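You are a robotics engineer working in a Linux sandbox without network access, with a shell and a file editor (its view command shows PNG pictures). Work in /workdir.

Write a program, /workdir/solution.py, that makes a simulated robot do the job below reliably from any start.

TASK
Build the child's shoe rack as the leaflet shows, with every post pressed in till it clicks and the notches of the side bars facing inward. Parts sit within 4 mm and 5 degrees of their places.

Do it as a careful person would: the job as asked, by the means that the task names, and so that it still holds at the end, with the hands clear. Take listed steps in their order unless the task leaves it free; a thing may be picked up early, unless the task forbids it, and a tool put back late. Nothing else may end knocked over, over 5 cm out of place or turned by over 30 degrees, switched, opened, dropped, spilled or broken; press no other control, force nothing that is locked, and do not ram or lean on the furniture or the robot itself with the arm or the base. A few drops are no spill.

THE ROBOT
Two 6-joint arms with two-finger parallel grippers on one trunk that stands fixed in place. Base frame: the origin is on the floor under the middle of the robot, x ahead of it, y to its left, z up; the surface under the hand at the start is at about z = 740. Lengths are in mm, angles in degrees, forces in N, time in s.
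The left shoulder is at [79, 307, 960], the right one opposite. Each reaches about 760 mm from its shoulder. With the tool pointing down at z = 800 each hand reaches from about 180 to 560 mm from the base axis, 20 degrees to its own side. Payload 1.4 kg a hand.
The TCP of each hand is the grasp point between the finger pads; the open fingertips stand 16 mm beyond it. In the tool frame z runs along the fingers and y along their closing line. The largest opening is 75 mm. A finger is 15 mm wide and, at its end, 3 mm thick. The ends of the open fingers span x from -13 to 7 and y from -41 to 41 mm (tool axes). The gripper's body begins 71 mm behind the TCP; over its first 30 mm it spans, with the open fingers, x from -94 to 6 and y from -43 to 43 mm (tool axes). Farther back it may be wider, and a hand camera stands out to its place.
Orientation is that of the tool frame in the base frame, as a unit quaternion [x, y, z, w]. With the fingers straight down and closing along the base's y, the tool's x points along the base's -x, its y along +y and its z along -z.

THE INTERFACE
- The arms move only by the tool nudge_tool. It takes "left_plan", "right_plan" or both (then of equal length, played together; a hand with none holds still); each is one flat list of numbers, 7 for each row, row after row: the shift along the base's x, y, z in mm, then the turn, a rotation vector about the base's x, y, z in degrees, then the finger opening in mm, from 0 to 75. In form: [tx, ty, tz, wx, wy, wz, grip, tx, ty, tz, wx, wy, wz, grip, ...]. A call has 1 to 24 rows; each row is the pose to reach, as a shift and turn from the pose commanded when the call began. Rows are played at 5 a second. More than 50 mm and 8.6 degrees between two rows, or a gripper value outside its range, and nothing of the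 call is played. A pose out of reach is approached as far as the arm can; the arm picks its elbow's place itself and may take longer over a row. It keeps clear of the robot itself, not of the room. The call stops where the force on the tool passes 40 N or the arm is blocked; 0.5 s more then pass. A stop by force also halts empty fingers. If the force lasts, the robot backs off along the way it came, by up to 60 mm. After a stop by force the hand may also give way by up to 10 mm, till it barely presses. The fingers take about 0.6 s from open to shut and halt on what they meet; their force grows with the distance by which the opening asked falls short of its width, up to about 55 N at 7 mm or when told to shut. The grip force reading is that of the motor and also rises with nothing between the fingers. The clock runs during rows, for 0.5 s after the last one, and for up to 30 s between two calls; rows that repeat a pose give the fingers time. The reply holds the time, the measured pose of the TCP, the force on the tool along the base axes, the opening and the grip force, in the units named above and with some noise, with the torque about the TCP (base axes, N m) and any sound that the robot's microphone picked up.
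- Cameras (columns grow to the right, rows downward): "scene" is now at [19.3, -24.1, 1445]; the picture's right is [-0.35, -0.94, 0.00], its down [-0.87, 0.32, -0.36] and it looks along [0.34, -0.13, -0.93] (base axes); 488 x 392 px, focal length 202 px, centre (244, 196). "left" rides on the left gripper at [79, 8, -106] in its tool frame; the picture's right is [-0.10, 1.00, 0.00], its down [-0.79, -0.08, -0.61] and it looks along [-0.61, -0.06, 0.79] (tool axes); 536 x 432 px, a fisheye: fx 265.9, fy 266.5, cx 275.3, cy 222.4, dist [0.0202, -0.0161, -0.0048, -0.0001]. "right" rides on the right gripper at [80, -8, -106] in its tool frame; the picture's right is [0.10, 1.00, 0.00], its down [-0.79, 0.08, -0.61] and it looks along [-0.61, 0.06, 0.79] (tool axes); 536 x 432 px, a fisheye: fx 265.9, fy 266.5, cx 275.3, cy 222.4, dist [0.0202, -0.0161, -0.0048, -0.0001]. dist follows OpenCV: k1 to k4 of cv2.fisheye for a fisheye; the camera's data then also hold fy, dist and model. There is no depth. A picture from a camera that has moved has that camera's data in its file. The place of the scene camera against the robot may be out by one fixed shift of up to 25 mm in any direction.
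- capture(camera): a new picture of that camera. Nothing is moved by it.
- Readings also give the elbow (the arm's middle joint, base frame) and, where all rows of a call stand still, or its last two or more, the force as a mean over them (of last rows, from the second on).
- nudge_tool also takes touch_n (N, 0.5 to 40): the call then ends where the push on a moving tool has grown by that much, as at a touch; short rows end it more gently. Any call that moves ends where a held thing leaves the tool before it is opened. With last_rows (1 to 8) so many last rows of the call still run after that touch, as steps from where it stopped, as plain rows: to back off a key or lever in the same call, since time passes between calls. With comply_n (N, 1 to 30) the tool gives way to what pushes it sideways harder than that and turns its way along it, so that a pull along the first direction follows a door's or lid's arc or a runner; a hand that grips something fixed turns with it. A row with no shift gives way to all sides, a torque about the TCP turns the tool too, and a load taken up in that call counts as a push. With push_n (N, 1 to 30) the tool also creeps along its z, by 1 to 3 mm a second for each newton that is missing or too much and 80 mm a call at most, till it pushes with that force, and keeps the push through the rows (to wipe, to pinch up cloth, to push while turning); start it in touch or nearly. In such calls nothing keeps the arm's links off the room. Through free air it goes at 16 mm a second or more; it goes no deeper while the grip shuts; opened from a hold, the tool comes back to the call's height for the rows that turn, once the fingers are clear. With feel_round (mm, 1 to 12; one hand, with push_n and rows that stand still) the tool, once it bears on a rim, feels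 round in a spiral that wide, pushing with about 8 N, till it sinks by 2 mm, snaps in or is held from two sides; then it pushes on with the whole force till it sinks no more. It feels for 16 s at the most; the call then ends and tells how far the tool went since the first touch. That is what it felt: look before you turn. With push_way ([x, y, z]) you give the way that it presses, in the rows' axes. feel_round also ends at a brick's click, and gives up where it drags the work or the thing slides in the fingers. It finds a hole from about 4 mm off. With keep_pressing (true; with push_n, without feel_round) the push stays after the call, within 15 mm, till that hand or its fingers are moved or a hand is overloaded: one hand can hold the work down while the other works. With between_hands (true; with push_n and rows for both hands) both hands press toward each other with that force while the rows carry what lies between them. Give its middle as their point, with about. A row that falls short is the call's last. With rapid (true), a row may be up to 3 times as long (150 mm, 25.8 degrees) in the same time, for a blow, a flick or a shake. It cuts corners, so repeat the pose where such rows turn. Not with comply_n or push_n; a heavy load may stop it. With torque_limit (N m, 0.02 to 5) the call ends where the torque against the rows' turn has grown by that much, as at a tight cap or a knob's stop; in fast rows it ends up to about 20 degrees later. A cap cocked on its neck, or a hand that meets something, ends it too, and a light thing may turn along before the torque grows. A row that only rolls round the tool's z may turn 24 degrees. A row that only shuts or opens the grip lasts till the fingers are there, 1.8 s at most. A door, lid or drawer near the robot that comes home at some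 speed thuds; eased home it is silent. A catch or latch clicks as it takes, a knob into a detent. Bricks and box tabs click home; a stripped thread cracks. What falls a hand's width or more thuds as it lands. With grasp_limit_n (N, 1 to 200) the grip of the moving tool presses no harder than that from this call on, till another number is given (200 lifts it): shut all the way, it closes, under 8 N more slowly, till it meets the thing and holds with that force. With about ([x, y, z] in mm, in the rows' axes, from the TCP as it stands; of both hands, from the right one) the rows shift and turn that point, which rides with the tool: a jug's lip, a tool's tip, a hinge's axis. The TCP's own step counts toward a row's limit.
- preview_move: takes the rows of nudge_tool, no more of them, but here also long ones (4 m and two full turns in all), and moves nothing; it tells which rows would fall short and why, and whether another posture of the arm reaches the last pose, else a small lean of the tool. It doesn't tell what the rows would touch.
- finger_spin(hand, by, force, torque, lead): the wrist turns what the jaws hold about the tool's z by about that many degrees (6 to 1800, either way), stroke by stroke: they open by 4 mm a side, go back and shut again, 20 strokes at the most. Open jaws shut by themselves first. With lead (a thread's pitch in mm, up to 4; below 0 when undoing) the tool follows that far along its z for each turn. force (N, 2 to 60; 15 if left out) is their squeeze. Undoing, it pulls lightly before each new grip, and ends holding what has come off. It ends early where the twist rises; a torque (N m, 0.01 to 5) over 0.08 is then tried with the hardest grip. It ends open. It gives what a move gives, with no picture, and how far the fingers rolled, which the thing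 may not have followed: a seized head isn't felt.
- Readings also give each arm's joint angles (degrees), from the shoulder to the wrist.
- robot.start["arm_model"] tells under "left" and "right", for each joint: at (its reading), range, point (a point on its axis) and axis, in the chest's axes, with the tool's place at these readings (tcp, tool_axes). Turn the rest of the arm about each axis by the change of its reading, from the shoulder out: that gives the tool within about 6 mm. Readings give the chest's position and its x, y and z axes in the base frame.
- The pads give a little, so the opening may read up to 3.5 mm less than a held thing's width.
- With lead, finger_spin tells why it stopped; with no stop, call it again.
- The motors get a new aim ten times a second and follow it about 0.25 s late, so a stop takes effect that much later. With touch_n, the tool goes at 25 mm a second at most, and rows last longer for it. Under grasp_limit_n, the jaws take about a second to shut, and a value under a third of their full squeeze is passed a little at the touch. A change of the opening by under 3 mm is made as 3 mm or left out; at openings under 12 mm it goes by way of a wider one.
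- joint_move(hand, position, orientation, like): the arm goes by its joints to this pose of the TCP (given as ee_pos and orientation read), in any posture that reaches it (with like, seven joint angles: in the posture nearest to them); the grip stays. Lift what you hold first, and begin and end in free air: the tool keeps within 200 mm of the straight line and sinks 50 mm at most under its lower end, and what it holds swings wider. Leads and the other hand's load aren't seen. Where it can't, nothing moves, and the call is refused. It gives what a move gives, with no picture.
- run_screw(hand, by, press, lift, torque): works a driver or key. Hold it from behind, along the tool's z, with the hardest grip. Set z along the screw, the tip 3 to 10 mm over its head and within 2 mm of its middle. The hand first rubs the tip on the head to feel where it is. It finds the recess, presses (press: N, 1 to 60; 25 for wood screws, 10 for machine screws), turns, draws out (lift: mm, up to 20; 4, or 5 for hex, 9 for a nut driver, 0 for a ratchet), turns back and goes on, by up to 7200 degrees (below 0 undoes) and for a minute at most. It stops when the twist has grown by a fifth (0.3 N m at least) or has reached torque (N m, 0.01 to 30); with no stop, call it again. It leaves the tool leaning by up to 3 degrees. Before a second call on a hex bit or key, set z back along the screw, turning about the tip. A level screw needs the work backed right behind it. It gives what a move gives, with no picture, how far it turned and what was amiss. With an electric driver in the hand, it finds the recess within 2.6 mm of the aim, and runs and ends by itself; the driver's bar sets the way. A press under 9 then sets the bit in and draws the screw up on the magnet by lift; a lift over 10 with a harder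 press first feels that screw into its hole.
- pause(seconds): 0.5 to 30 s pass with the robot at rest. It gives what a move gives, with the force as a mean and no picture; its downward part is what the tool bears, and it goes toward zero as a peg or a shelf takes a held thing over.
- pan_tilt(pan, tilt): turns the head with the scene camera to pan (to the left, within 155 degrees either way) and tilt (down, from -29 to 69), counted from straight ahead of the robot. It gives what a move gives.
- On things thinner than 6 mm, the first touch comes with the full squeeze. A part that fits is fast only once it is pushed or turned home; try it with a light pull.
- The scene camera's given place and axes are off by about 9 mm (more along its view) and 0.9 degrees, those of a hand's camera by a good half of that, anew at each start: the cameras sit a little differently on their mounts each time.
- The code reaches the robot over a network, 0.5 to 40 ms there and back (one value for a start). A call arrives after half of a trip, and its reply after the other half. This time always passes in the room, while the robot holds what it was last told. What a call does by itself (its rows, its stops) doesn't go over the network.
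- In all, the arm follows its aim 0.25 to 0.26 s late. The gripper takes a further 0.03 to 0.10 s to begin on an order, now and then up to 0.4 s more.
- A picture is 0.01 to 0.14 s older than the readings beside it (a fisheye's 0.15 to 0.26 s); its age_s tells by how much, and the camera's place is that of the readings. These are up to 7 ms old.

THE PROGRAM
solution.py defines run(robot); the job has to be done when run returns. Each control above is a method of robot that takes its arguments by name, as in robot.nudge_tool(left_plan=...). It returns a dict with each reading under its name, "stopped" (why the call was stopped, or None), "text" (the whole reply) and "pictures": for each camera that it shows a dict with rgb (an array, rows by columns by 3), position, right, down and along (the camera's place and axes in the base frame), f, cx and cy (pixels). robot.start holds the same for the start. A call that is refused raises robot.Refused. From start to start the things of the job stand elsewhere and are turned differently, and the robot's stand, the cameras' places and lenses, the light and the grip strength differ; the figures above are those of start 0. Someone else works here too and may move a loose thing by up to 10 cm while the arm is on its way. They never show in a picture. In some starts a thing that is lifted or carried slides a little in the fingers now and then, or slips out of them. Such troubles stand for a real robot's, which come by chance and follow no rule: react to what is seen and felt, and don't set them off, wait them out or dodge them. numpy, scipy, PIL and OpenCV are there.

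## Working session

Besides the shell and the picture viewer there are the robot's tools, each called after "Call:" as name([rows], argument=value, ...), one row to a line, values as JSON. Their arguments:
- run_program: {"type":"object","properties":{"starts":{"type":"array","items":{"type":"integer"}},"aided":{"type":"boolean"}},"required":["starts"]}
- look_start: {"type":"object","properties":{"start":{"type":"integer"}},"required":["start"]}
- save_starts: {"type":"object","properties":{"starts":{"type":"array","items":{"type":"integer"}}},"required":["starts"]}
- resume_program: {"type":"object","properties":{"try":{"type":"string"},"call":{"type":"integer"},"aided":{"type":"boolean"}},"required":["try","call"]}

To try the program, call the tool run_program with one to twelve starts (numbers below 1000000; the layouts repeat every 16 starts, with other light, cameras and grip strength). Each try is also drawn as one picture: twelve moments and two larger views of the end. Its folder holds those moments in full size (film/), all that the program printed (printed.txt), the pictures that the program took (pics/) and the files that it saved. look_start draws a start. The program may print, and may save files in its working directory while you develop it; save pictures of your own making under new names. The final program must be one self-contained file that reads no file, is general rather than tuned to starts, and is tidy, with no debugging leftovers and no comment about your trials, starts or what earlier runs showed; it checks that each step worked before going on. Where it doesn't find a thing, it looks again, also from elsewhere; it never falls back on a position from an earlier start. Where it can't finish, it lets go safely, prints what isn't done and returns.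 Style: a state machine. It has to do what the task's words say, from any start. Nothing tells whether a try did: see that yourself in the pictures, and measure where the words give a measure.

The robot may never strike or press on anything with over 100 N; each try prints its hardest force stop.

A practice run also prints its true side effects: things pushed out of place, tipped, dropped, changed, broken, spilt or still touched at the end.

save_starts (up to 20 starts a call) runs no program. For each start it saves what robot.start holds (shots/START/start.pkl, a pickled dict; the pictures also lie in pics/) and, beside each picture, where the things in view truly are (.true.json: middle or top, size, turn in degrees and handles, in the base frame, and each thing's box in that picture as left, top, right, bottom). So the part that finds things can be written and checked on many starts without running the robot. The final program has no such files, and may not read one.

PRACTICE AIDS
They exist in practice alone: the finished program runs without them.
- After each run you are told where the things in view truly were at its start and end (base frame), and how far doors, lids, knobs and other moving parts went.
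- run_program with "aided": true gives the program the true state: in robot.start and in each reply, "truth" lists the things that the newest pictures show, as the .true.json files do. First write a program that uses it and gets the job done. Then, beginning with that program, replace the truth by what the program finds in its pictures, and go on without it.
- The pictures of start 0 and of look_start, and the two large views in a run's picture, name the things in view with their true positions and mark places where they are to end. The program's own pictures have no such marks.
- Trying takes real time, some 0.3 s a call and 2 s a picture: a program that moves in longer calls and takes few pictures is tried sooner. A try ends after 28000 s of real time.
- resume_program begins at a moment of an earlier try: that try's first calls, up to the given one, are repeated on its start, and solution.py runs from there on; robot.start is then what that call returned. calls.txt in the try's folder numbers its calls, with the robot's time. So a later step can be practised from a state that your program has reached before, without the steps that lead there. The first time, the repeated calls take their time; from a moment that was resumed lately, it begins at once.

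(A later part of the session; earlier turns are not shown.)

```bash
cd /workdir; ls runs/015_start4; sed -n 570,574p runs/015_start4/calls.txt | cut -c1-300; grep -n "w 3\.\|w 4\." runs/015_start4/trace.txt | tail -3 | cut -c1-200; tail -22 runs/015_start4/trace.txt | cut -c1-200; cd dev; python - <<'EOF'
import pickle
class U(pickle.Unpickler):
    def persistent_load(s,k):
        return type(k,(),{}) if k[0].isupper() and not k.isupper() else k
import glob
for n in (570,577,583):
    f=sorted(glob.glob(f'/workdir/runs/015_start4/snaps/state{n}_*'))
    print(f)
    try:
        j=U(open(f[-1],'rb')).load(); print(j.arms['left'].opening,j.arms['left'].width)
    except Exception as e: print(e)
EOF
```

```text
calls.txt
film
film.png
over
pics
printed.txt
snaps
solution.py
trace.txt
570 609.8 s nudge_tool
571 610.6 s preview_move
572 614.7 s nudge_tool
573 614.7 s capture
574 615.2 s preview_move
498:      #592 t=641 left 13 rows [528.7 469.8 830.6] F [7.7 1.7 5.4] w 4.2 stops so far: 3
500:      #595 t=644 left 10 rows [524.9 467.9 816.6] F [-3.3 -0.2 27.5] w 4.8 stops so far: 3
501:      #597 t=645 left 8 rows [527.4 466.8 823.2] F [3.  0.2 6.3] w 4.8 stops so far: 4 | stopped in row 4 (left hand): the arm was blocked (hand on something outside); the commanded pose is now th
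  TROUBLE stopped in row 4 (left hand): the arm was blocked (hand on something outside); the commanded pose is now the measured one
#618 recover: right middle bar 
#618 choose: right middle bar 
#618 pick: right middle bar ('left', 13.0, array([512.1, 445.2, 765. ]), array([ 0., -0., -1.]))
      #620 t=671 left 8 rows [514.3 455.1 822.7] F [ 4.8  1.2 13.3] w 5.4 stops so far: 7, the hardest at 45 N
    look #621 left 0.3s known 21 to14:99/136 po1:98/45 mi11:80/46 po10:78/81 po9:93/27 to13:100/17 | shelf [-9.2 -5.3 -0.3]; middle bar [67.1  5.6 -0. ]
      #623 t=674 left 8 rows [513.1 453.7 817.5] F [-0.7  0.6 28. ] w 5.4 stops so far: 7, the hardest at 45 N
      #625 t=675 left 8 rows [514.8 453.3 823.6] F [ 0.8 -1.7  6.6] w 5.4 stops so far: 8, the hardest at 45 N | stopped in row 4 (left hand): the arm was blocked (hand on something outside); the comm
  TROUBLE stopped in row 4 (left hand): the arm was blocked (hand on something outside); the commanded pose is now the measured one
#625 recover: right middle bar 
#625 choose: right middle bar 
#625 pick: right middle bar ('left', 12.6, array([511.7, 444.6, 763.7]), array([ 0.2,  0.2, -1. ]))
      #627 t=678 left 11 rows [508.5 449.  824.5] F [ 1.3 -1.1 14.5] w 5.4 stops so far: 8, the hardest at 45 N
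    look #628 left 0.2s known 21 to14:98/127 mi11:67/115 po1:98/42 po10:80/82 po9:100/25 | shelf [-9.2 -5.3 -0.3]; middle bar [66.   6.3 -0.1]
      #630 t=681 left 9 rows [508.4 449.8 815.8] F [-5.9 -4.2 32.1] w 5.4 stops so far: 8, the hardest at 45 N
      #632 t=682 left 8 rows [553.9 466.8 818.2] F [-0.3  0.5  9. ] w 5.4 stops so far: 9, the hardest at 45 N | stopped in row 4 (left hand): the force on the tool passed its limit at 42 N (the readi
  TROUBLE stopped in row 4 (left hand): the force on the tool passed its limit at 42 N (the readings are from after the stop); the commanded pose is now the measured one
#632 finish: right middle bar 
#632 recover: right middle bar 
      #634 t=685 left 12 rows [ 252.6  459.6 1015.9] F [3.9 2.1 1.1] w 5.4 stops so far: 9, the hardest at 45 N
#634 recover: right middle bar 
      #636 t=686 right 4 rows [ 313.5 -473.3 1021.7] F [0.  0.5 2. ] w 74.6 stops so far: 9, the hardest at 45 N
['/workdir/runs/015_start4/snaps/state570_choose.pkl', '/workdir/runs/015_start4/snaps/state570_pick.pkl', '/workdir/runs/015_start4/snaps/state570_press.pkl']
Move() takes no arguments
['/workdir/runs/015_start4/snaps/state577_choose.pkl', '/workdir/runs/015_start4/snaps/state577_pick.pkl', '/workdir/runs/015_start4/snaps/state577_recover.pkl']
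Move() takes no arguments
['/workdir/runs/015_start4/snaps/state583_choose.pkl', '/workdir/runs/015_start4/snaps/state583_pick.pkl', '/workdir/runs/015_start4/snaps/state583_recover.pkl']
Move() takes no arguments
```

```bash
cd /workdir; grep -n "opening" runs/015_start4/solution.py | sed -n 1,80p | grep -v "def \|hand_balls" | cut -c1-170 | tail -32; cat /tmp/bash_jobs.1000/0a14dce55eef/stdout | cut -c1-330; cat dev/f0.txt dev/f1.txt | grep "^L" | cut -c1-60
```

```text
1202:        ends = self.clearance(hand, np.array([start, goal]), opening, load)
1212:            return np.min(self.clearance(hand, q, opening, load) - needed)
1257:        self.sides, self.opening, self.clicks = np.ones(6), WIDE, 0
1336:        plan = [np.r_[between(here, T) / [1, 1, 1, DEG, DEG, DEG], self.opening] for T in self.kin.forward(np.array(rows))]
1437:        self.opening = opening
1443:Grasp = collections.namedtuple("Grasp", "pose opening cost firm")
1444:Move = collections.namedtuple("Move", "cost action hand part place tool opening partner", defaults=[None])
1455:    return [Grasp(flip @ pinch([0, 0, along], 0, tilt, depth), opening, cost, True)
1530:            gaps = self.room.clearance(hand, q[:, i], opening, ignore=[part], alone=True)
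1538:                cost[i] += 12 * ((kin.margin(aim) < 0) | (self.room.own_gap(self.room.body(hand, aim, opening)) < 0))
1547:        cost, openings = np.zeros(T.shape[:3]), np.array([g.opening for g in grasps])
1548:        for opening in set(openings):
1549:            some = T[:, openings == opening]
1550:            cost[:, openings == opening] = self.rate(hand, some.reshape(-1, 4, 4), opening, purpose, part).reshape(some.shape[:3])
1592:                partner = Move(0, "meet", other, part, place, air[other][1][s, k], grasps[k].opening + 10)
1593:                moves[hand, g] = Move(total[s, g, k], "hand_over", hand, part, place, T, grasps[g].opening + 10, partner)
1600:                    moves[hand, g] = Move(total[s, g], "set_down", hand, part, spots[s], table[hand][1][s, g], grasps[g].opening)
1611:                moves[hand, g] = Move(value[hand][g], "fit", hand, part, place, T[end, g], grasps[g].opening)
1627:                    found.append((Move(total[g], "pick", hand, part, part.pose, T[0, g], grasps[g].opening), seat))
1635:        grasps = [Grasp(inv(part.pose), GRASPS[part.kind][0].opening, np.inf, firm)] + GRASPS[part.kind]
1647:            moves += [Move(cost[0, g] + grasp.cost, "press", hand, part, part.pose, T[0, g], grasp.opening)
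1758:        width = max(arm.width, opening or 0)
1769:        if opening:
1770:            arm.opening = opening
1793:        if move.opening:
1794:            arm.grip(move.opening)
1871:        self.reach(move.hand, shifted(T, -HOVER * way), move.opening or WIDE, way, self.claim(move.hand, T, move.action == "press"))
1886:        if not move.opening:
1904:        """The jaws have squared the part up, unless their opening shows that it sits askew."""
2035:        if self.room.clearance(move.hand, belief.kin[move.hand].inverse(T), move.opening) < -4:
2068:        if norm(shift[:3]) > 25 or np.isinf(self.planner.rate(move.hand, goal(0)[None], move.opening, "fit", part)[0]):
2165:            if not part and arm.opening == 0:
/workdir/runs/015_start4/trace.txt:142:      PREVIEW left hand would fall short: row 3, 4, 5, 6, 7 (row 3: the arm would meet the other arm; short by 4.0 mm and 0.0 degrees; no clear posture reaches the last pose from here; it does with the tool turned by [0.0, 13.0, -8.0] degrees about the base axes)
L0 77s calls 289 pics 119 rows 2772 worst (1, 'pick', 'left 
L1 155s calls 271 pics 115 rows 2652 worst (2, 'pick', 'uppe
L2 71s calls 278 pics 117 rows 2638 worst (1, 'pick', 'left 
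L3 95s calls 278 pics 120 rows 2620 worst (-1, 'pick', 'righ
L4 105s calls 297 pics 125 rows 2795 worst (1, 'pick', 'uppe
L5 64s calls 275 pics 117 rows 2654 worst (1, 'pick', 'right
L6 46s calls 246 pics 103 rows 2309 worst (-2, 'secure', 'lo
L8 120s calls 304 pics 125 rows 2770 worst (1, 'pick', 'uppe
L9 287s calls 288 pics 113 rows 2716 worst (4, 'pick', 'uppe
L10 58s calls 210 pics 85 rows 1990 worst (1, 'pick', 'right
L11 104s calls 296 pics 123 rows 2838 worst (1, 'pick', 'lef
```

```bash
cd /workdir; sed -n 296,310p runs/015_start4/trace.txt | cut -c1-250; ls runs/015_start4/over | sed -n 45,56p | tr '\n' ' '
```

```text
      #359 t=395 left 8 rows [366.3 449.6 816.5] F [0.  0.6 2.4] w 38.4 
    look #360 left 0.3s known 21 mi11:81/107 po1:60/82 to13:61/102 to14:81/81 po10:95/80 po9:100/80 po8:100/80 po7:100/80 mi12:100/25 | shelf [-8.1 -6.2 -0.3]; middle bar [39.1 21.1  0.2]
      #362 t=398 left 9 rows [367.5 447.6 760. ] F [0.6 0.5 2.8] w 38.4 
      #364 t=400 left 8 rows [370.3 449.8 762.6] F [ 1.6 -0.6  2.8] w 38.4 
      #366 t=401 left 2 rows [369.8 450.  763. ] F [0.7 0.  2.8] w 20.8 
      #368 t=403 left 6 rows [368.4 448.4 818.2] F [-0.4  0.3 -4.4] w 20.8 
    look #369 left 0.4s known 21 mi11:89/28 po1:56/82 to13:64/102 to14:81/84 po10:89/80 po9:100/80 po8:100/80 po7:100/80 mi12:100/25 | shelf [-8.1 -6.2 -0.3]; middle bar [39.5 21.  57.5]
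#369 carry: right middle bar 
#369 set_down: right middle bar ('left', 9.8, array([400.3, 408.2, 760.2]), array([ 0.6,  0.4, -0.7]))
      #371 t=407 left 11 rows [400.6 413.9 816.4] F [ 0.  -1.1  3.1] w 20.8 
    look #372 left 0.3s known 21 po1:37/62 mi11:96/25 to13:64/86 to14:84/123 po10:96/80 po9:100/80 po8:100/80 po7:100/80 | shelf [-8.1 -6.2 -0.3]; middle bar [61.9 -1.4 53.1]
      #374 t=409 left 9 rows [405.6 416.4 763.3] F [ 0.2 -1.1  4.5] w 20.8 
      #376 t=411 left 2 rows [404.7 417.8 763.1] F [-0.3 -0.7  3.6] w 37.8 
      #378 t=412 left 6 rows [405.8 419.  818.5] F [ 0.1 -1.3 -2.8] w 37.8 
#378 choose: right middle bar 
307.jpg 316.jpg 325.jpg 330.jpg 339.jpg 346.jpg 351.jpg 360.jpg 369.jpg 372.jpg 381.jpg 392.jpg 
```

View /workdir/runs/015_start4/over/381.jpg

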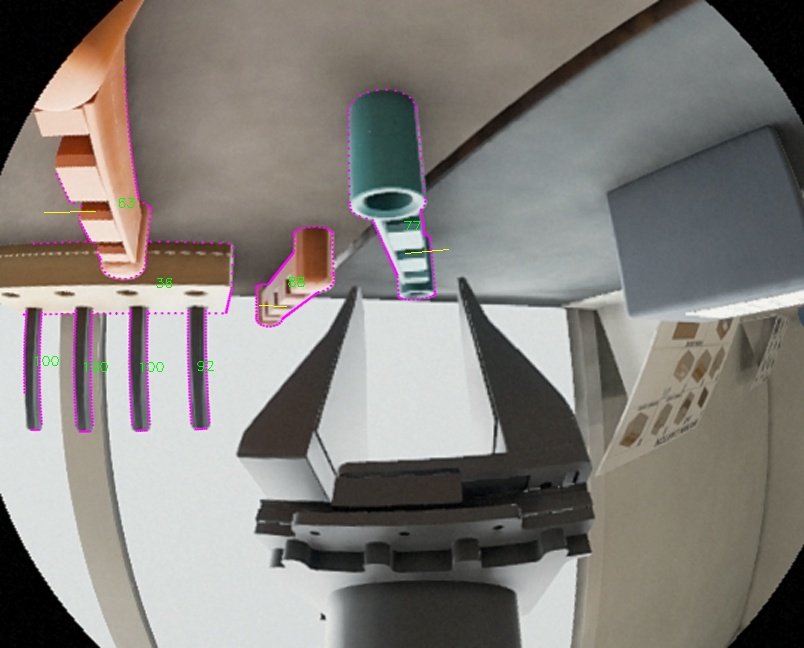

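```bash
cat /tmp/bash_jobs.1000/0a14dce55eef/stdout | cut -c1-330
```

```text
/workdir/runs/015_start4/trace.txt:142:      PREVIEW left hand would fall short: row 3, 4, 5, 6, 7 (row 3: the arm would meet the other arm; short by 4.0 mm and 0.0 degrees; no clear posture reaches the last pose from here; it does with the tool turned by [0.0, 13.0, -8.0] degrees about the base axes)
      1 left top bar, pick: the left arm finds no free way
      1 L0 77s calls 289 pics 119 rows 2772 worst (1, 'pick', 'left top bar', 'left') Mpl7 sl Mpr1 fr0 Mpl9 sl Mpr1 fr0 Tpl7 sl Tpr2 fr0 Tpl12 Tpl19 sl Tpl3 fl1 Rpr5 fr1 Rpr5 fr2
      4 right top bar, set_down: the left arm finds no free way
      1 L1 155s calls 271 pics 115 rows 2652 worst (2, 'pick', 'upper near rail', 'right') Mpl1 fl0 Mpl2 fl0 Tpl1 fl0 Tpl17 sl sl sl sl sl Tpl13 sl Tpr3 fr1 Rpr7 fr3 Rpl9 fl4 Rpl11 fl3
      1 L2 71s calls 278 pics 117 rows 2638 worst (1, 'pick', 'left top bar', 'left') Mpl1 fl0 Mpl9 sl Mpr1 fr0 Tpl5 fl0 Tpl12 sl Tpl7 sl Tpr1 fr0 Rpr5 fr2 Rpr6 fr3 Rpr10 fr7
      1 right top bar, set_down: the left arm finds no free way
      1 L3 95s calls 278 pics 120 rows 2620 worst (-1, 'pick', 'right top bar', 'right') Ppr6 fr1 Mpl1 fl0 Mpl6 sl Mpr1 fr0 Ppl7 hl fr0 Ppl7 hl fr0 Tpl5 fl0 Tpl20 sl sl Tpr8 fr0 Rpr5 fr1 Rpr6 fr3 Rpr10 fr6
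      2 right top bar, set_down: the left arm finds no free way
      1 L4 105s calls 297 pics 125 rows 2795 worst (1, 'pick', 'upper near rail', 'right') Ppl7 hl fr0 Mpl1 fl0 Mpl6 sl Mpr1 fr0 Ppl7 hl fr0 Tpl7 sl Tpl2 fl0 Tpl14 sl Tpl7 sl sl sl Tpl12 hl fr1 Rpr5 fr2 Rpr7 fr4 Rpr11 fr7
      1 L5 64s calls 275 pics 117 rows 2654 worst (1, 'pick', 'right top bar', 'right') Mpl1 fl0 Mpl8 sl Mpr2 fr0 Ppr5 fr0 Tpl7 sl Tpl2 fl0 Tpl13 sl Tpr2 fr1 Rpr5 fr1 Rpr5 fr1
     11 upper middle rail, choose: no hand can bring a rail there
      1 Not done: upper middle rail
      1 L6 46s calls 246 pics 103 rows 2309 worst (-2, 'secure', 'lower far rail', 'right') Ppl7 hl fr1 Mpl2 fl0 Mpl3 fl1 Rpr6 fr4 Rpr9 fr7 Ppl10 hl fr2 Tpl8 sl Tpl2 fl0 Tpl9 sl Tpr3 fr0 Rpr7 fr4
      1 L7 80s calls 283 pics 119 rows 2706 worst (0, 'pick', 'upper far rail', 'right') Ppl6 fl6 Mpl1 fl0 Mpl6 sl Mpr1 fr0 Ppl7 hl fr1 Tpl7 sl Tpl2 fl0 Tpr12 sr Tpr1 fr0 Rpr5 fr2 Rpr7 fr4 Rpr12 fr6
      3 right top bar, set_down: the left arm finds no free way
      1 L8 120s calls 304 pics 125 rows 2770 worst (1, 'pick', 'upper far rail', 'right') Tpl6 sl Mpl4 fl0 Mpl6 sl Mpl1 fl0 Ppl7 hl fr0 Tpl2 fl0 Tpl12 sl Tpl7 sl sl sl Tpl12 sl sl Tpl13 hl fr1 Rpr5 fr2 Rpr6 fr3 Rpr11 fr7
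     11 upper far rail, fit: the right arm finds no free way
      1 Not done: upper far rail
      1 L9 287s calls 288 pics 113 rows 2716 worst (4, 'pick', 'upper near rail', 'right') Ppl7 hl fr1 Mpl1 fl0 Mpl6 sl Mpr1 fr0 Ppl8 hl fr1 Ppl5 fl4 Tpl2 fl0 Tpl12 sl Tpl7 sl Tpr1 fr0 Rpr5 fr3 Rpr7 fr6 Rpr9 fr7 fr13 fr19 fr25 fr31 fr37 fr43 fr49 fr55 fr61 fr67
     11 left top bar, choose: no hand can bring a top bar there
      1 Not done: left top bar
      1 L10 58s calls 210 pics 85 rows 1990 worst (1, 'pick', 'right top bar', 'right') Mpr1 fr0 Mpl2 fl0 Ppl7 hl fr0 Tpl7 sl Tpr2 fr0
      1 left top bar, pick: the left arm finds no free way
      1 L11 104s calls 296 pics 123 rows 2838 worst (1, 'pick', 'left top bar', 'right') Ppl7 hl fr1 Ppl7 hl fr0 Mpl1 fl0 Mpl7 sl Mpr1 fr0 Ppl10 hl fr2 Ppl9 hl fr0 Tpl2 Tpr6 fr1 Tpl11 sl Tpr5 fr0 Rpr5 fr3 Rpr7 fr5 Rpr7 fr6
      1 L12 60s calls 279 pics 117 rows 2699 worst (1, 'pick', 'upper middle rail', 'right') Tpl1 sl Mpl1 fl0 Mpl5 fl4 Tpl1 fl0 Tpl12 sl Tpl7 sl Tpr2 fr0 Rpr5 fr1 Rpr6 fr2 Rpr8 fr5
      2 right top bar, pick: the right arm finds no free way
      1 left top bar, set_down: the left arm finds no free way
      1 L13 118s calls 285 pics 121 rows 2652 worst (-3, 'pick', 'right top bar', 'right') Ppl7 hl fr1 Mpl1 fl0 Mpl8 sl Mpr3 fr0 Ppl7 hl fr1 Ppl7 fl4 Tpr1 Tpr6 Tpl7 sl sl Tpl3 fl1 Tpl10 sl Tpr5 fr1 Rpr5 fr3 Rpr9 fr6 Rpr10 fr7
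     11 right middle bar, choose: no hand can bring a middle bar there
      1 Not done: right middle bar
      1 L14 18s calls 75 pics 30 rows 726 worst (6, 'pick', 'left middle bar', 'left') Mpl1 fl0
      1 left top bar, pick: the left arm finds no free way
      1 L15 97s calls 277 pics 117 rows 2594 worst (2, 'pick', 'right middle bar', 'right') Mpl1 fl0 Mpl8 sl Mpr2 fr0 Ppl7 fl3 Tpl6 sl Tpr1 fr0 Tpl11 Tpl14 sl Tpl2 fl0 Rpr6 fr2 Rpr8 fr5

real	14m24.747s
user	24m28.057s
sys	0m55.252s
```

```bash
cd /workdir/dev; cat > e8.py <<'EOF'
from ed import sub
sub('src/h_job.py',
'''for row, y in rows[::-1]])''','''for row, y in rows])''',
'''self.belief.shelf.pose[:3, 1] + 0.65 * UP + 0.25 * unit(place[:3, 3] - end))''',
'''self.belief.shelf.pose[:3, 1] + UP + 0.3 * unit(place[:3, 3] - end))''',
'''        self.reach(move.hand, goal(seat.depth + 25), way=-UP, claim=claim)
''','''        apart_from_rails = belief.shelf.pose[:3, 1] * 40 * (part.kind is RAIL)
        self.reach(move.hand, shifted(goal(seat.depth + 25), apart_from_rails), way=-UP, claim=claim)
''')
EOF
python e8.py; cat > t50.py <<'EOF'
"""fake run from a given step on: t50.py flip step[v] layouts; stops after the step unless 'a' in arg"""
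from fake import *
def skip(step,stop=True):
    def prepare(job):
        b=job.belief; ch=job.choose; done=[]
        def choose():
            if not done and job.room.low is not None:
                done.append(1)
                for seat in itertools.chain(*job.steps[:step]):
                    p=job.loose(seat.kind)[0]; b.put(p,b.shelf.pose@seat.pose,SEATED,b.shelf); seat.part,p.built,seat.clicks=p,True,1
            if stop and all(s.done() for s in job.steps[step]): return None
            return ch()
        job.choose=choose
    return prepare
if __name__=='__main__':
    for a in sys.argv[3:]: run(int(a),int(sys.argv[1]),'v' in sys.argv[2],skip(int(sys.argv[2][0]),'a' not in sys.argv[2]))
EOF
cat > t51.py <<'EOF'
from t50 import *
_route=Room.route
def route(s,hand,goal,opening):
    t=time.time(); r=_route(s,hand,goal,opening)
    if r is None:
        b=s.belief; kin=b.kin[hand]; load=b.held(hand); print('NO ROUTE',hand,'%.1fs'%(time.time()-t),'other at',b.tool(OTHER[hand])[:3,3],'shelf',b.shelf.pose[:3,3])
        for name,q in(('from',b.angles(hand)),('to',goal)):
            T=kin.forward(q); print(' ',name,q/DEG,T[:3,3],T[:3,2])
            for d in (0,40,80,120,200):
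                q=kin.inverse(shifted(T,d*UP)); B=s.body(hand,q,opening,load); g=s.distance(B[:-UPPER_ARM])
                print('     ',d,'margin %.0f'%kin.margin(q),'things %.0f (ball %d/%d)'%(g.min(),g.argmin(),len(B)),'own %.0f'%s.own_gap(B),'all %.0f'%s.clearance(hand,q,opening,load))
        dump_obj((s,hand,goal,opening),'/tmp/noroute.pkl')
    return r
Room.route=route
for a in sys.argv[3:]: run(int(a),int(sys.argv[1]),'v' in sys.argv[2],skip(int(sys.argv[2][0])))
EOF
export OMP_NUM_THREADS=1; (timeout 500 python t51.py 3 4v 1 > f0.txt 2>&1 &  sleep 2; timeout 500 python t51.py 3 4v 8 > f1.txt 2>&1; wait); cut -c1-200 f0.txt | head -70
```

```text
   lower far left post survey 1.3s 8 7 None
   left top bar choose 0.0s 8 7 ('left', np.float64(1.5), array([378.8 , 503.19, 762.26]), array([ 0.02,  0.5 , -0.87]))
   left top bar pick 0.2s 13 8 ('left', np.float64(1.5), array([378.8 , 503.19, 762.26]), array([ 0.02,  0.5 , -0.87]))
   left top bar carry 0.0s 13 8 ('left', np.float64(0.1), array([380.13, 248.48, 991.71]), array([ 0.5 ,  0.02, -0.87]))
   left top bar fit 0.9s 17 12 ('left', np.float64(0.1), array([380.13, 248.48, 991.71]), array([ 0.5 ,  0.02, -0.87]))
   left top bar secure 0.2s 21 14 ('left', np.float64(0.1), array([380.13, 248.48, 991.71]), array([ 0.5 ,  0.02, -0.87]))
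   right top bar choose 0.9s 21 14 ('left', np.float64(16.6), array([316.4 , 293.55, 766.8 ]), array([ 0.  , -0.26, -0.97]))
   right top bar pick 0.5s 25 15 ('left', np.float64(16.6), array([316.4 , 293.55, 766.8 ]), array([ 0.  , -0.26, -0.97]))
   right top bar carry 0.8s 25 15 ('left', np.float64(5.9), array([242.34, 109.88, 765.93]), array([-0.,  0., -1.]))
NO ROUTE left 10.0s other at [ 299.92 -470.22 1019.67] shelf [392.  93. 740.]
  from [ -7.    19.   122.61  40.28  75.12  -7.24] [316.3  293.81 820.46] [-0.   -0.26 -0.97]
      0 margin 48 things 11 (ball 67/90) own 71 all 11
      40 margin 39 things 11 (ball 67/90) own 75 all 11
      80 margin 30 things 6 (ball 58/90) own 77 all 6
      120 margin 21 things 14 (ball 67/90) own 84 all 14
      200 margin 2 things 15 (ball 4/90) own 111 all 15
  to [ 51.46  17.04 123.6   39.37  90.01 -33.43] [242.35 109.87 820.92] [ 0.  0. -1.]
      0 margin 49 things 45 (ball 0/90) own 47 all 45
      40 margin 39 things 45 (ball 0/90) own 58 all 45
      80 margin 30 things 45 (ball 0/90) own 65 all 45
      120 margin 21 things 45 (ball 0/90) own 88 all 45
      200 margin 3 things 45 (ball 0/90) own 128 all 45
right top bar, set_down: the left arm finds no free way
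   right top bar recover 0.0s 27 15 ('left', np.float64(5.9), array([242.34, 109.88, 765.93]), array([-0.,  0., -1.]))
   right top bar choose 0.0s 27 15 ('left', np.float64(5.9), array([242.34, 109.88, 765.93]), array([-0.,  0., -1.]))
   right top bar carry 0.9s 27 15 ('left', np.float64(6.4), array([243.  , 190.2 , 765.93]), array([ 0.,  0., -1.]))
NO ROUTE left 9.8s other at [ 299.92 -470.22 1019.67] shelf [392.  93. 740.]
  from [ -7.    19.   122.61  40.28  75.12  -7.24] [316.3  293.81 820.46] [-0.   -0.26 -0.97]
      0 margin 48 things 11 (ball 67/90) own 71 all 11
      40 margin 39 things 11 (ball 67/90) own 75 all 11
      80 margin 30 things 6 (ball 58/90) own 77 all 6
      120 margin 21 things 14 (ball 67/90) own 84 all 14
      200 margin 2 things 15 (ball 4/90) own 111 all 15
  to [ 40.1    5.49 138.15  36.36  90.01 -50.51] [243.01 190.2  820.92] [ 0.  0. -1.]
      0 margin 37 things 39 (ball 76/90) own 47 all 39
      40 margin 41 things 35 (ball 76/90) own 63 all 35
      80 margin 31 things 35 (ball 76/90) own 70 all 35
      120 margin 21 things 43 (ball 69/90) own 92 all 43
      200 margin 3 things 39 (ball 0/90) own 116 all 39
NO ROUTE left 9.7s other at [ 299.92 -470.22 1019.67] shelf [392.  93. 740.]
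  from [ -7.    19.   122.61  40.28  75.12  -7.24] [316.3  293.81 820.46] [-0.   -0.26 -0.97]
      0 margin 48 things 11 (ball 67/90) own 71 all 11
      40 margin 39 things 11 (ball 67/90) own 75 all 11
      80 margin 30 things 6 (ball 58/90) own 77 all 6
      120 margin 21 things 14 (ball 67/90) own 84 all 14
      200 margin 2 things 15 (ball 4/90) own 111 all 15
  to [ 40.1    5.49 138.15  36.36  90.01 -50.51] [243.01 190.2  820.92] [ 0.  0. -1.]
      0 margin 37 things 39 (ball 76/90) own 47 all 39
      40 margin 41 things 35 (ball 76/90) own 63 all 35
      80 margin 31 things 35 (ball 76/90) own 70 all 35
      120 margin 21 things 43 (ball 69/90) own 92 all 43
      200 margin 3 things 39 (ball 0/90) own 116 all 39
right top bar, set_down: the left arm finds no free way
   right top bar recover 0.0s 27 15 ('left', np.float64(6.4), array([243.  , 190.2 , 765.93]), array([ 0.,  0., -1.]))
   right top bar choose 0.0s 27 15 ('left', np.float64(6.4), array([243.  , 190.2 , 765.93]), array([ 0.,  0., -1.]))
   right top bar carry 0.8s 27 15 ('left', np.float64(9.2), array([261.37,  74.85, 765.93]), array([ 0.,  0., -1.]))
NO ROUTE left 13.0s other at [ 299.92 -470.22 1019.67] shelf [392.  93. 740.]
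  from [ -7.    19.   122.61  40.28  75.12  -7.24] [316.3  293.81 820.46] [-0.   -0.26 -0.97]
      0 margin 48 things 11 (ball 67/90) own 71 all 11
      40 margin 39 things 11 (ball 67/90) own 75 all 11
      80 margin 30 things 6 (ball 58/90) own 77 all 6
      120 margin 21 things 14 (ball 67/90) own 84 all 14
      200 margin 2 things 15 (ball 4/90) own 111 all 15
  to [ 53.82  23.28 114.59  42.13  90.01 -42.44] [261.37  74.84 820.92] [ 0.  0. -1.]
      0 margin 46 things 14 (ball 77/90) own 55 all 14
      40 margin 37 things 24 (ball 77/90) own 75 all 24
      80 margin 29 things 40 (ball 60/90) own 81 all 40
      120 margin 20 things 45 (ball 0/90) own 100 all 45
      200 margin 1 things 45 (ball 0/90) own 130 all 45
NO ROUTE left 12.8s other at [ 299.92 -470.22 1019.67] shelf [392.  93. 740.]
```

```bash
cd /workdir/dev; cat t35.py; cat plot.py | head -30; python - <<'EOF'
from t32 import *
for n in range(16):
    L=LAY[n]; print(n,'shelf',L['shelf'][:2,3],round(heading(L['shelf'][:3,0])),'wall',L['wall'],'block',L['block'][:2,3],round(heading(L['block'][:3,1])),'hold',L['holder'][:2,3],round(heading(L['holder'][:3,0])),' M',[(*map(round,T[:2,3]),round(heading(T[:3,1]))) for T in L['middle']],' T',[(*map(round,T[:2,3]),round(heading(T[:3,1]))) for T in L['top']],[(*map(round,T[:2,3]),round(heading(T[:3,2]))) for T in L['loose rails']])
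EOF
```

```text
from fake import *
Job.PATIENCE=0
for n in map(int,sys.argv[1:]):
    job=run(n); b=job.belief; pl=job.planner; seat=job.seat; G=GRASPS[seat.kind]
    for part in b.of(seat.kind):
        if part.built or part.pose is None: continue
        print('part',part.pose[:3,3],heading(part.pose[:3,0]),'posts left',[t.pose[:2,3].round().tolist() for t in b.of(POST) if not t.built],'spots',len(pl.spots(part,70)))
        for h in HANDS:
            c,T=pl.options(h,part,G,[part.pose],'pick'); v,_=pl.seatings(part,G,seat)
            print(h,'pick',[(i,round(float(x),1)) for i,x in enumerate(c[0]) if x<99]); print('   seat',[(i,round(float(x),1)) for i,x in enumerate(v[h]) if x<99])
import numpy as np,cv2
COL=[(0,0,220),(0,150,0),(220,0,0),(0,0,0),(200,0,200),(0,160,200),(160,160,0),(100,100,255)]
def scatter(pts,w=240,h=380,title=''):
    """pts: x,y,colour index,marker"""
    img=np.full((h,w,3),255,np.uint8)
    if not len(pts): return img
    P=np.array([p[:2] for p in pts],float); lo,hi=P.min(0),P.max(0); pad=(hi-lo)*.08+1e-6; lo=lo-pad; hi=hi+pad
    f=lambda x,y:(int((x-lo[0])/(hi[0]-lo[0])*(w-30)+28),int((hi[1]-y)/(hi[1]-lo[1])*(h-20)))
    for a in(0,1):
        st=10**np.floor(np.log10((hi[a]-lo[a])/2)); st*=[1,2,5][int(np.searchsorted([6,12],(hi[a]-lo[a])/st))]
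        for t in np.arange(np.ceil(lo[a]/st),np.floor(hi[a]/st)+1)*st:
            p,q=(f(t,lo[1]),f(t,hi[1])) if a==0 else (f(lo[0],t),f(hi[0],t)); cv2.line(img,p,q,(220,220,220),1); cv2.putText(img,'%g'%round(t,4),(p[0]-8,h-5) if a==0 else (0,p[1]+3),0,.33,(0,0,0))
    for x,y,c,m in pts:
        if m=='o': cv2.circle(img,f(x,y),3,COL[c%8],1)
        elif m=='.': cv2.circle(img,f(x,y),1,COL[c%8],-1)
        else: cv2.drawMarker(img,f(x,y),COL[c%8],{'x':1,'+':0}[m],6)
    cv2.putText(img,title,(35,12),0,.45,(0,0,0)); return img
0 shelf [ 357. -115.] 91 wall [ 560.  495. -175.] block [443.56 200.21] 93 hold [ 325. -459.] 0  M [(251, 298, -2), (241, 139, -174)]  T [(241, 203, 5), (287, 86, 178)] []
1 shelf [392.  93.] 92 wall [606.  541.   10.5] block [494.55 393.21] -102 hold [ 371. -244.] 0  M [(281, 538, 108), (299, 392, -178)]  T [(379, 509, -92), (320, 292, 180)] []
2 shelf [369.  33.] 94 wall [559.  494.  -29.5] block [454.97 350.26] -98 hold [ 324. -302.] 0  M [(289, 489, 156), (244, 280, 162)]  T [(242, 395, 5), (214, 43, 89)] []
3 shelf [451. -72.] 80 wall [ 710.  645. -212.] block [581.67 234.09] -92 hold [ 475. -408.] 0  M [(449, 381, 119), (415, 200, -173)]  T [(677, 175, 80), (414, 143, 178)] []
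4 shelf [447. -34.] 82 wall [ 710.   645.  -201.5] block [591. 261.] 90 hold [ 475. -359.] 0  M [(379, 434, -117), (388, 208, 173)]  T [(421, 300, -3), (590, 407, -3)] []
5 shelf [317. -78.] 74 wall [ 560.   495.  -110.5] block [463.53 250.02] -104 hold [ 325. -409.] 0  M [(240, 380, -111), (246, 206, 180)]  T [(271, 262, -4), (261, 150, 5)] []
6 shelf [494.  57.] 89 wall [ 710.   645.  -155.5] block [596. 352.] 90 hold [ 475. -259.] 0  M [(428, 493, 174), (331, 82, -103)]  T [(393, 428, -7), (399, 326, 26)] []
7 shelf [424. -10.] 94 wall [610.  545.  -82.5] block [500.15 318.91] -96 hold [ 375. -399.] 0  M [(275, 436, -90), (320, 252, 180)]  T [(301, 304, 4), (332, 209, -179)] [(272, -37, -89)]
8 shelf [409.   1.] 86 wall [659.  594.  -36.5] block [561.84 331.21] -103 hold [ 424. -323.] 0  M [(347, 482, 49), (367, 289, -1)]  T [(364, 351, -5), (589, 109, -56)] []
9 shelf [429.  -1.] 106 wall [ 648.   583.  -113.5] block [552.55 333.91] -96 hold [ 413. -325.] 0  M [(442, 485, -80), (345, 290, -177)]  T [(380, 359, 4), (344, 240, 180)] []
10 shelf [390. -49.] 87 wall [606.  541.   28.5] block [489.84 255.95] -95 hold [ 371. -422.] 0  M [(278, 316, 173), (245, 111, 83)]  T [(296, 254, 2), (530, -5, -96)] []
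11 shelf [469. -39.] 110 wall [ 695.  630. -254.] block [599.13 294.02] -104 hold [ 460. -382.] 0  M [(411, 423, 29), (428, 253, 175)]  T [(395, 314, 8), (419, 197, -179)] []
12 shelf [351.  36.] 96 wall [551.  486.  -26.5] block [426.6 341. ] 90 hold [ 316. -316.] 0  M [(273, 462, 111), (236, 295, -179)]  T [(257, 347, 3), (270, 242, 180)] []
13 shelf [487. -35.] 89 wall [ 706.  641. -255.] block [598.38 281.27] 104 hold [ 471. -376.] 0  M [(409, 396, -8), (417, 204, -172)]  T [(387, 326, 2), (347, -8, 74)] []
14 shelf [438.  10.] 89 wall [652.  587.  -67.5] block [528.49 328.65] 96 hold [ 417. -322.] 0  M [(616, 365, -88), (353, 330, 173)]  T [(363, 391, -6), (370, 215, 176)] []
15 shelf [375.   3.] 100 wall [599.  534.  -39.5] block [501.21 307.23] -105 hold [ 364. -330.] 0  M [(278, 487, 37), (310, 297, -161)]  T [(321, 384, 177), (321, 222, -178)] []
```

```bash
cd /workdir; python - <<'EOF'
import cv2,numpy as np
ims=[cv2.resize(cv2.imread(f'shots/{n}/pics/000_scene.png')[20:260,60:420],None,fx=2,fy=2,interpolation=cv2.INTER_CUBIC) for n in (10,14)]
cv2.imwrite('v/a.png',np.hstack(ims))
EOF
cd dev; cat > t52.py <<'EOF'
from t32 import *
n,kind,i=int(sys.argv[1]),{'M':MIDDLE_BAR,'T':TOP_BAR}[sys.argv[2]],int(sys.argv[3])
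job=setup(n); b=job.belief; part=b.of(kind)[i]; r=job.room; print(part.pose[:3,3])
rows=[(a,t,ro,d,0) for a in (-72.5,-46,-21,0,21,33,46,72.5) for t in (-30,-15,0,15,30,45) for ro in (-37,-26,-15,0,15,26,37) for d in (4,9)]
G=bar_grasps(rows)
for gone in ((),(POST,)):
  with r.foreseen((),gone):
    for op in (38,30):
      out=[]
      for h in HANDS:
        T=part.pose@np.array([g.pose for g in G]); c=job.planner.rate(h,T,op,'pick',part)
        out+=[(round(float(x),1),h[0],rows[j//2][:4],j%2) for j,x in enumerate(c) if x<99]
      print(gone and 'posts gone',op,len(out),sorted(out)[:10])
EOF
python t52.py 10 T 1; python t52.py 14 M 0; python t52.py 3 T 0; python t52.py 8 T 1
```

```text
[530.  -5. 740.]
() 38 47 [(2.3, 'r', (72.5, 15, -26, 9), 1), (2.8, 'r', (-72.5, 0, -37, 9), 1), (3.0, 'r', (-72.5, 0, -26, 9), 1), (3.0, 'r', (72.5, 30, -26, 9), 1), (3.1, 'l', (72.5, 0, 37, 9), 0), (3.1, 'r', (-72.5, -15, -37, 9), 1), (3.1, 'r', (-72.5, 15, -26, 9), 1), (3.2, 'l', (-72.5, -15, 37, 9), 0), (3.2, 'r', (-72.5, -15, -26, 9), 1), (3.2, 'r', (46, 0, -37, 9), 1)]
() 30 124 [(1.6, 'r', (-72.5, 0, -26, 9), 1), (1.6, 'r', (72.5, 15, -26, 9), 1), (1.7, 'r', (-72.5, -15, -26, 9), 1), (1.7, 'r', (-72.5, 0, -37, 9), 1), (1.7, 'r', (-72.5, 15, -26, 9), 1), (1.9, 'r', (-72.5, -15, -37, 9), 1), (1.9, 'r', (-72.5, 0, -15, 9), 1), (1.9, 'r', (-72.5, 15, -15, 9), 1), (2.0, 'l', (-72.5, -15, 37, 9), 0), (2.0, 'l', (72.5, 0, 37, 9), 0)]
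posts gone 38 69 [(1.3, 'l', (-72.5, 30, 15, 9), 0), (1.7, 'l', (72.5, -15, -15, 9), 1), (1.8, 'l', (-72.5, 0, 26, 9), 0), (2.2, 'l', (-72.5, 15, 26, 9), 0), (2.3, 'r', (72.5, 15, -26, 9), 1), (2.5, 'l', (72.5, 0, -15, 9), 1), (2.7, 'l', (-72.5, 30, 26, 9), 0), (2.8, 'l', (72.5, -15, -26, 9), 1), (2.8, 'r', (-72.5, 0, -37, 9), 1), (3.0, 'l', (-72.5, 0, 37, 9), 0)]
posts gone 30 154 [(1.0, 'l', (-72.5, 30, 15, 9), 0), (1.1, 'l', (-72.5, 0, 26, 9), 0), (1.5, 'l', (-72.5, 15, 26, 9), 0), (1.6, 'r', (-72.5, 0, -26, 9), 1), (1.6, 'r', (72.5, 15, -26, 9), 1), (1.7, 'l', (72.5, -15, -15, 9), 1), (1.7, 'r', (-72.5, -15, -26, 9), 1), (1.7, 'r', (-72.5, 0, -37, 9), 1), (1.7, 'r', (-72.5, 15, -26, 9), 1), (1.9, 'l', (-72.5, 0, 37, 9), 0)]
[616. 365. 740.]
() 38 0 []
() 30 0 []
posts gone 38 67 [(2.1, 'l', (-72.5, 0, 26, 9), 0), (2.1, 'l', (-46, 0, 26, 9), 0), (2.4, 'l', (21, 15, -26, 9), 1), (2.4, 'l', (33, 15, -26, 9), 1), (2.4, 'l', (46, 15, -26, 9), 1), (2.4, 'l', (72.5, 15, -26, 9), 1), (2.5, 'l', (0, 0, -26, 9), 1), (2.5, 'l', (0, 15, 26, 9), 0), (2.6, 'l', (-21, 15, 26, 9), 0), (2.7, 'l', (-21, 0, 26, 9), 0)]
posts gone 30 124 [(1.3, 'l', (0, 0, -26, 9), 1), (1.4, 'l', (-21, 0, 26, 9), 0), (1.5, 'l', (-46, 0, 26, 9), 0), (1.5, 'l', (-21, 0, -26, 9), 1), (1.6, 'l', (-72.5, 0, 26, 9), 0), (1.6, 'l', (0, 0, 26, 9), 0), (1.7, 'l', (0, 15, -26, 9), 1), (1.7, 'l', (21, 15, -26, 9), 1), (1.7, 'l', (33, 15, -26, 9), 1), (1.7, 'l', (46, 15, -26, 9), 1)]
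[677. 175. 740.]
() 38 0 []
() 30 0 []
posts gone 38 62 [(2.3, 'l', (-21, 0, -26, 9), 0), (2.3, 'l', (-21, 0, 26, 9), 1), (2.3, 'l', (0, 0, -26, 9), 0), (2.4, 'l', (21, 0, -26, 9), 0), (2.5, 'l', (0, 0, 26, 9), 1), (2.7, 'l', (33, 15, -26, 9), 0), (2.8, 'l', (-21, 15, 26, 9), 1), (2.8, 'l', (0, 15, -26, 9), 0), (2.8, 'l', (0, 15, 26, 9), 1), (2.8, 'l', (21, 15, -26, 9), 0)]
posts gone 30 131 [(1.7, 'l', (-21, 0, -26, 9), 0), (1.8, 'l', (-46, 0, -26, 9), 0), (1.8, 'l', (-21, 0, 26, 9), 1), (1.8, 'l', (0, 0, -26, 9), 0), (2.0, 'l', (-72.5, 0, -26, 9), 0), (2.0, 'l', (0, 0, 26, 9), 1), (2.1, 'l', (-21, 15, 26, 9), 1), (2.1, 'l', (0, 15, -26, 9), 0), (2.1, 'l', (0, 15, 26, 9), 1), (2.1, 'l', (21, 15, -26, 9), 0)]
[589. 109. 740.]
() 38 123 [(0.4, 'l', (-72.5, 0, 15, 9), 0), (0.8, 'l', (-72.5, 15, 15, 9), 0), (0.8, 'l', (-46, 15, 15, 9), 0), (0.8, 'l', (-21, 15, 15, 9), 0), (0.9, 'l', (0, 15, 15, 9), 0), (1.0, 'l', (-46, 0, 15, 9), 0), (1.2, 'l', (-72.5, 30, 15, 9), 0), (1.2, 'l', (-46, 30, 15, 9), 0), (1.3, 'l', (-21, 30, 15, 9), 0), (1.3, 'l', (0, 30, 15, 9), 0)]
() 30 162 [(0.3, 'l', (-72.5, 0, 15, 9), 0), (0.6, 'l', (-72.5, 15, 15, 9), 0), (0.6, 'l', (-46, 15, 15, 9), 0), (0.6, 'l', (-21, 15, 15, 9), 0), (0.6, 'l', (0, 15, 15, 9), 0), (0.8, 'l', (-72.5, 0, 26, 9), 0), (0.8, 'l', (-46, 0, 26, 9), 0), (0.9, 'l', (-72.5, 30, 15, 9), 0), (0.9, 'l', (-46, 0, 15, 9), 0), (0.9, 'l', (-46, 30, 15, 9), 0)]
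posts gone 38 127 [(0.2, 'l', (-72.5, 30, 0, 9), 0), (0.2, 'l', (-46, 30, 0, 9), 0), (0.3, 'l', (-72.5, 15, 0, 9), 0), (0.4, 'l', (-72.5, 0, 15, 9), 0), (0.4, 'l', (-21, 30, 0, 9), 0), (0.8, 'l', (-72.5, 15, 15, 9), 0), (0.8, 'l', (-46, 15, 15, 9), 0), (0.8, 'l', (-21, 15, 15, 9), 0), (0.9, 'l', (-72.5, 15, 0, 4), 0), (0.9, 'l', (0, 15, 15, 9), 0)]
posts gone 30 166 [(0.2, 'l', (-72.5, 30, 0, 9), 0), (0.2, 'l', (-46, 30, 0, 9), 0), (0.3, 'l', (-72.5, 0, 15, 9), 0), (0.3, 'l', (-72.5, 15, 0, 9), 0), (0.4, 'l', (-21, 30, 0, 9), 0), (0.6, 'l', (-72.5, 15, 15, 9), 0), (0.6, 'l', (-46, 15, 15, 9), 0), (0.6, 'l', (-21, 15, 15, 9), 0), (0.6, 'l', (0, 15, 15, 9), 0), (0.8, 'l', (-72.5, 0, 26, 9), 0)]
```

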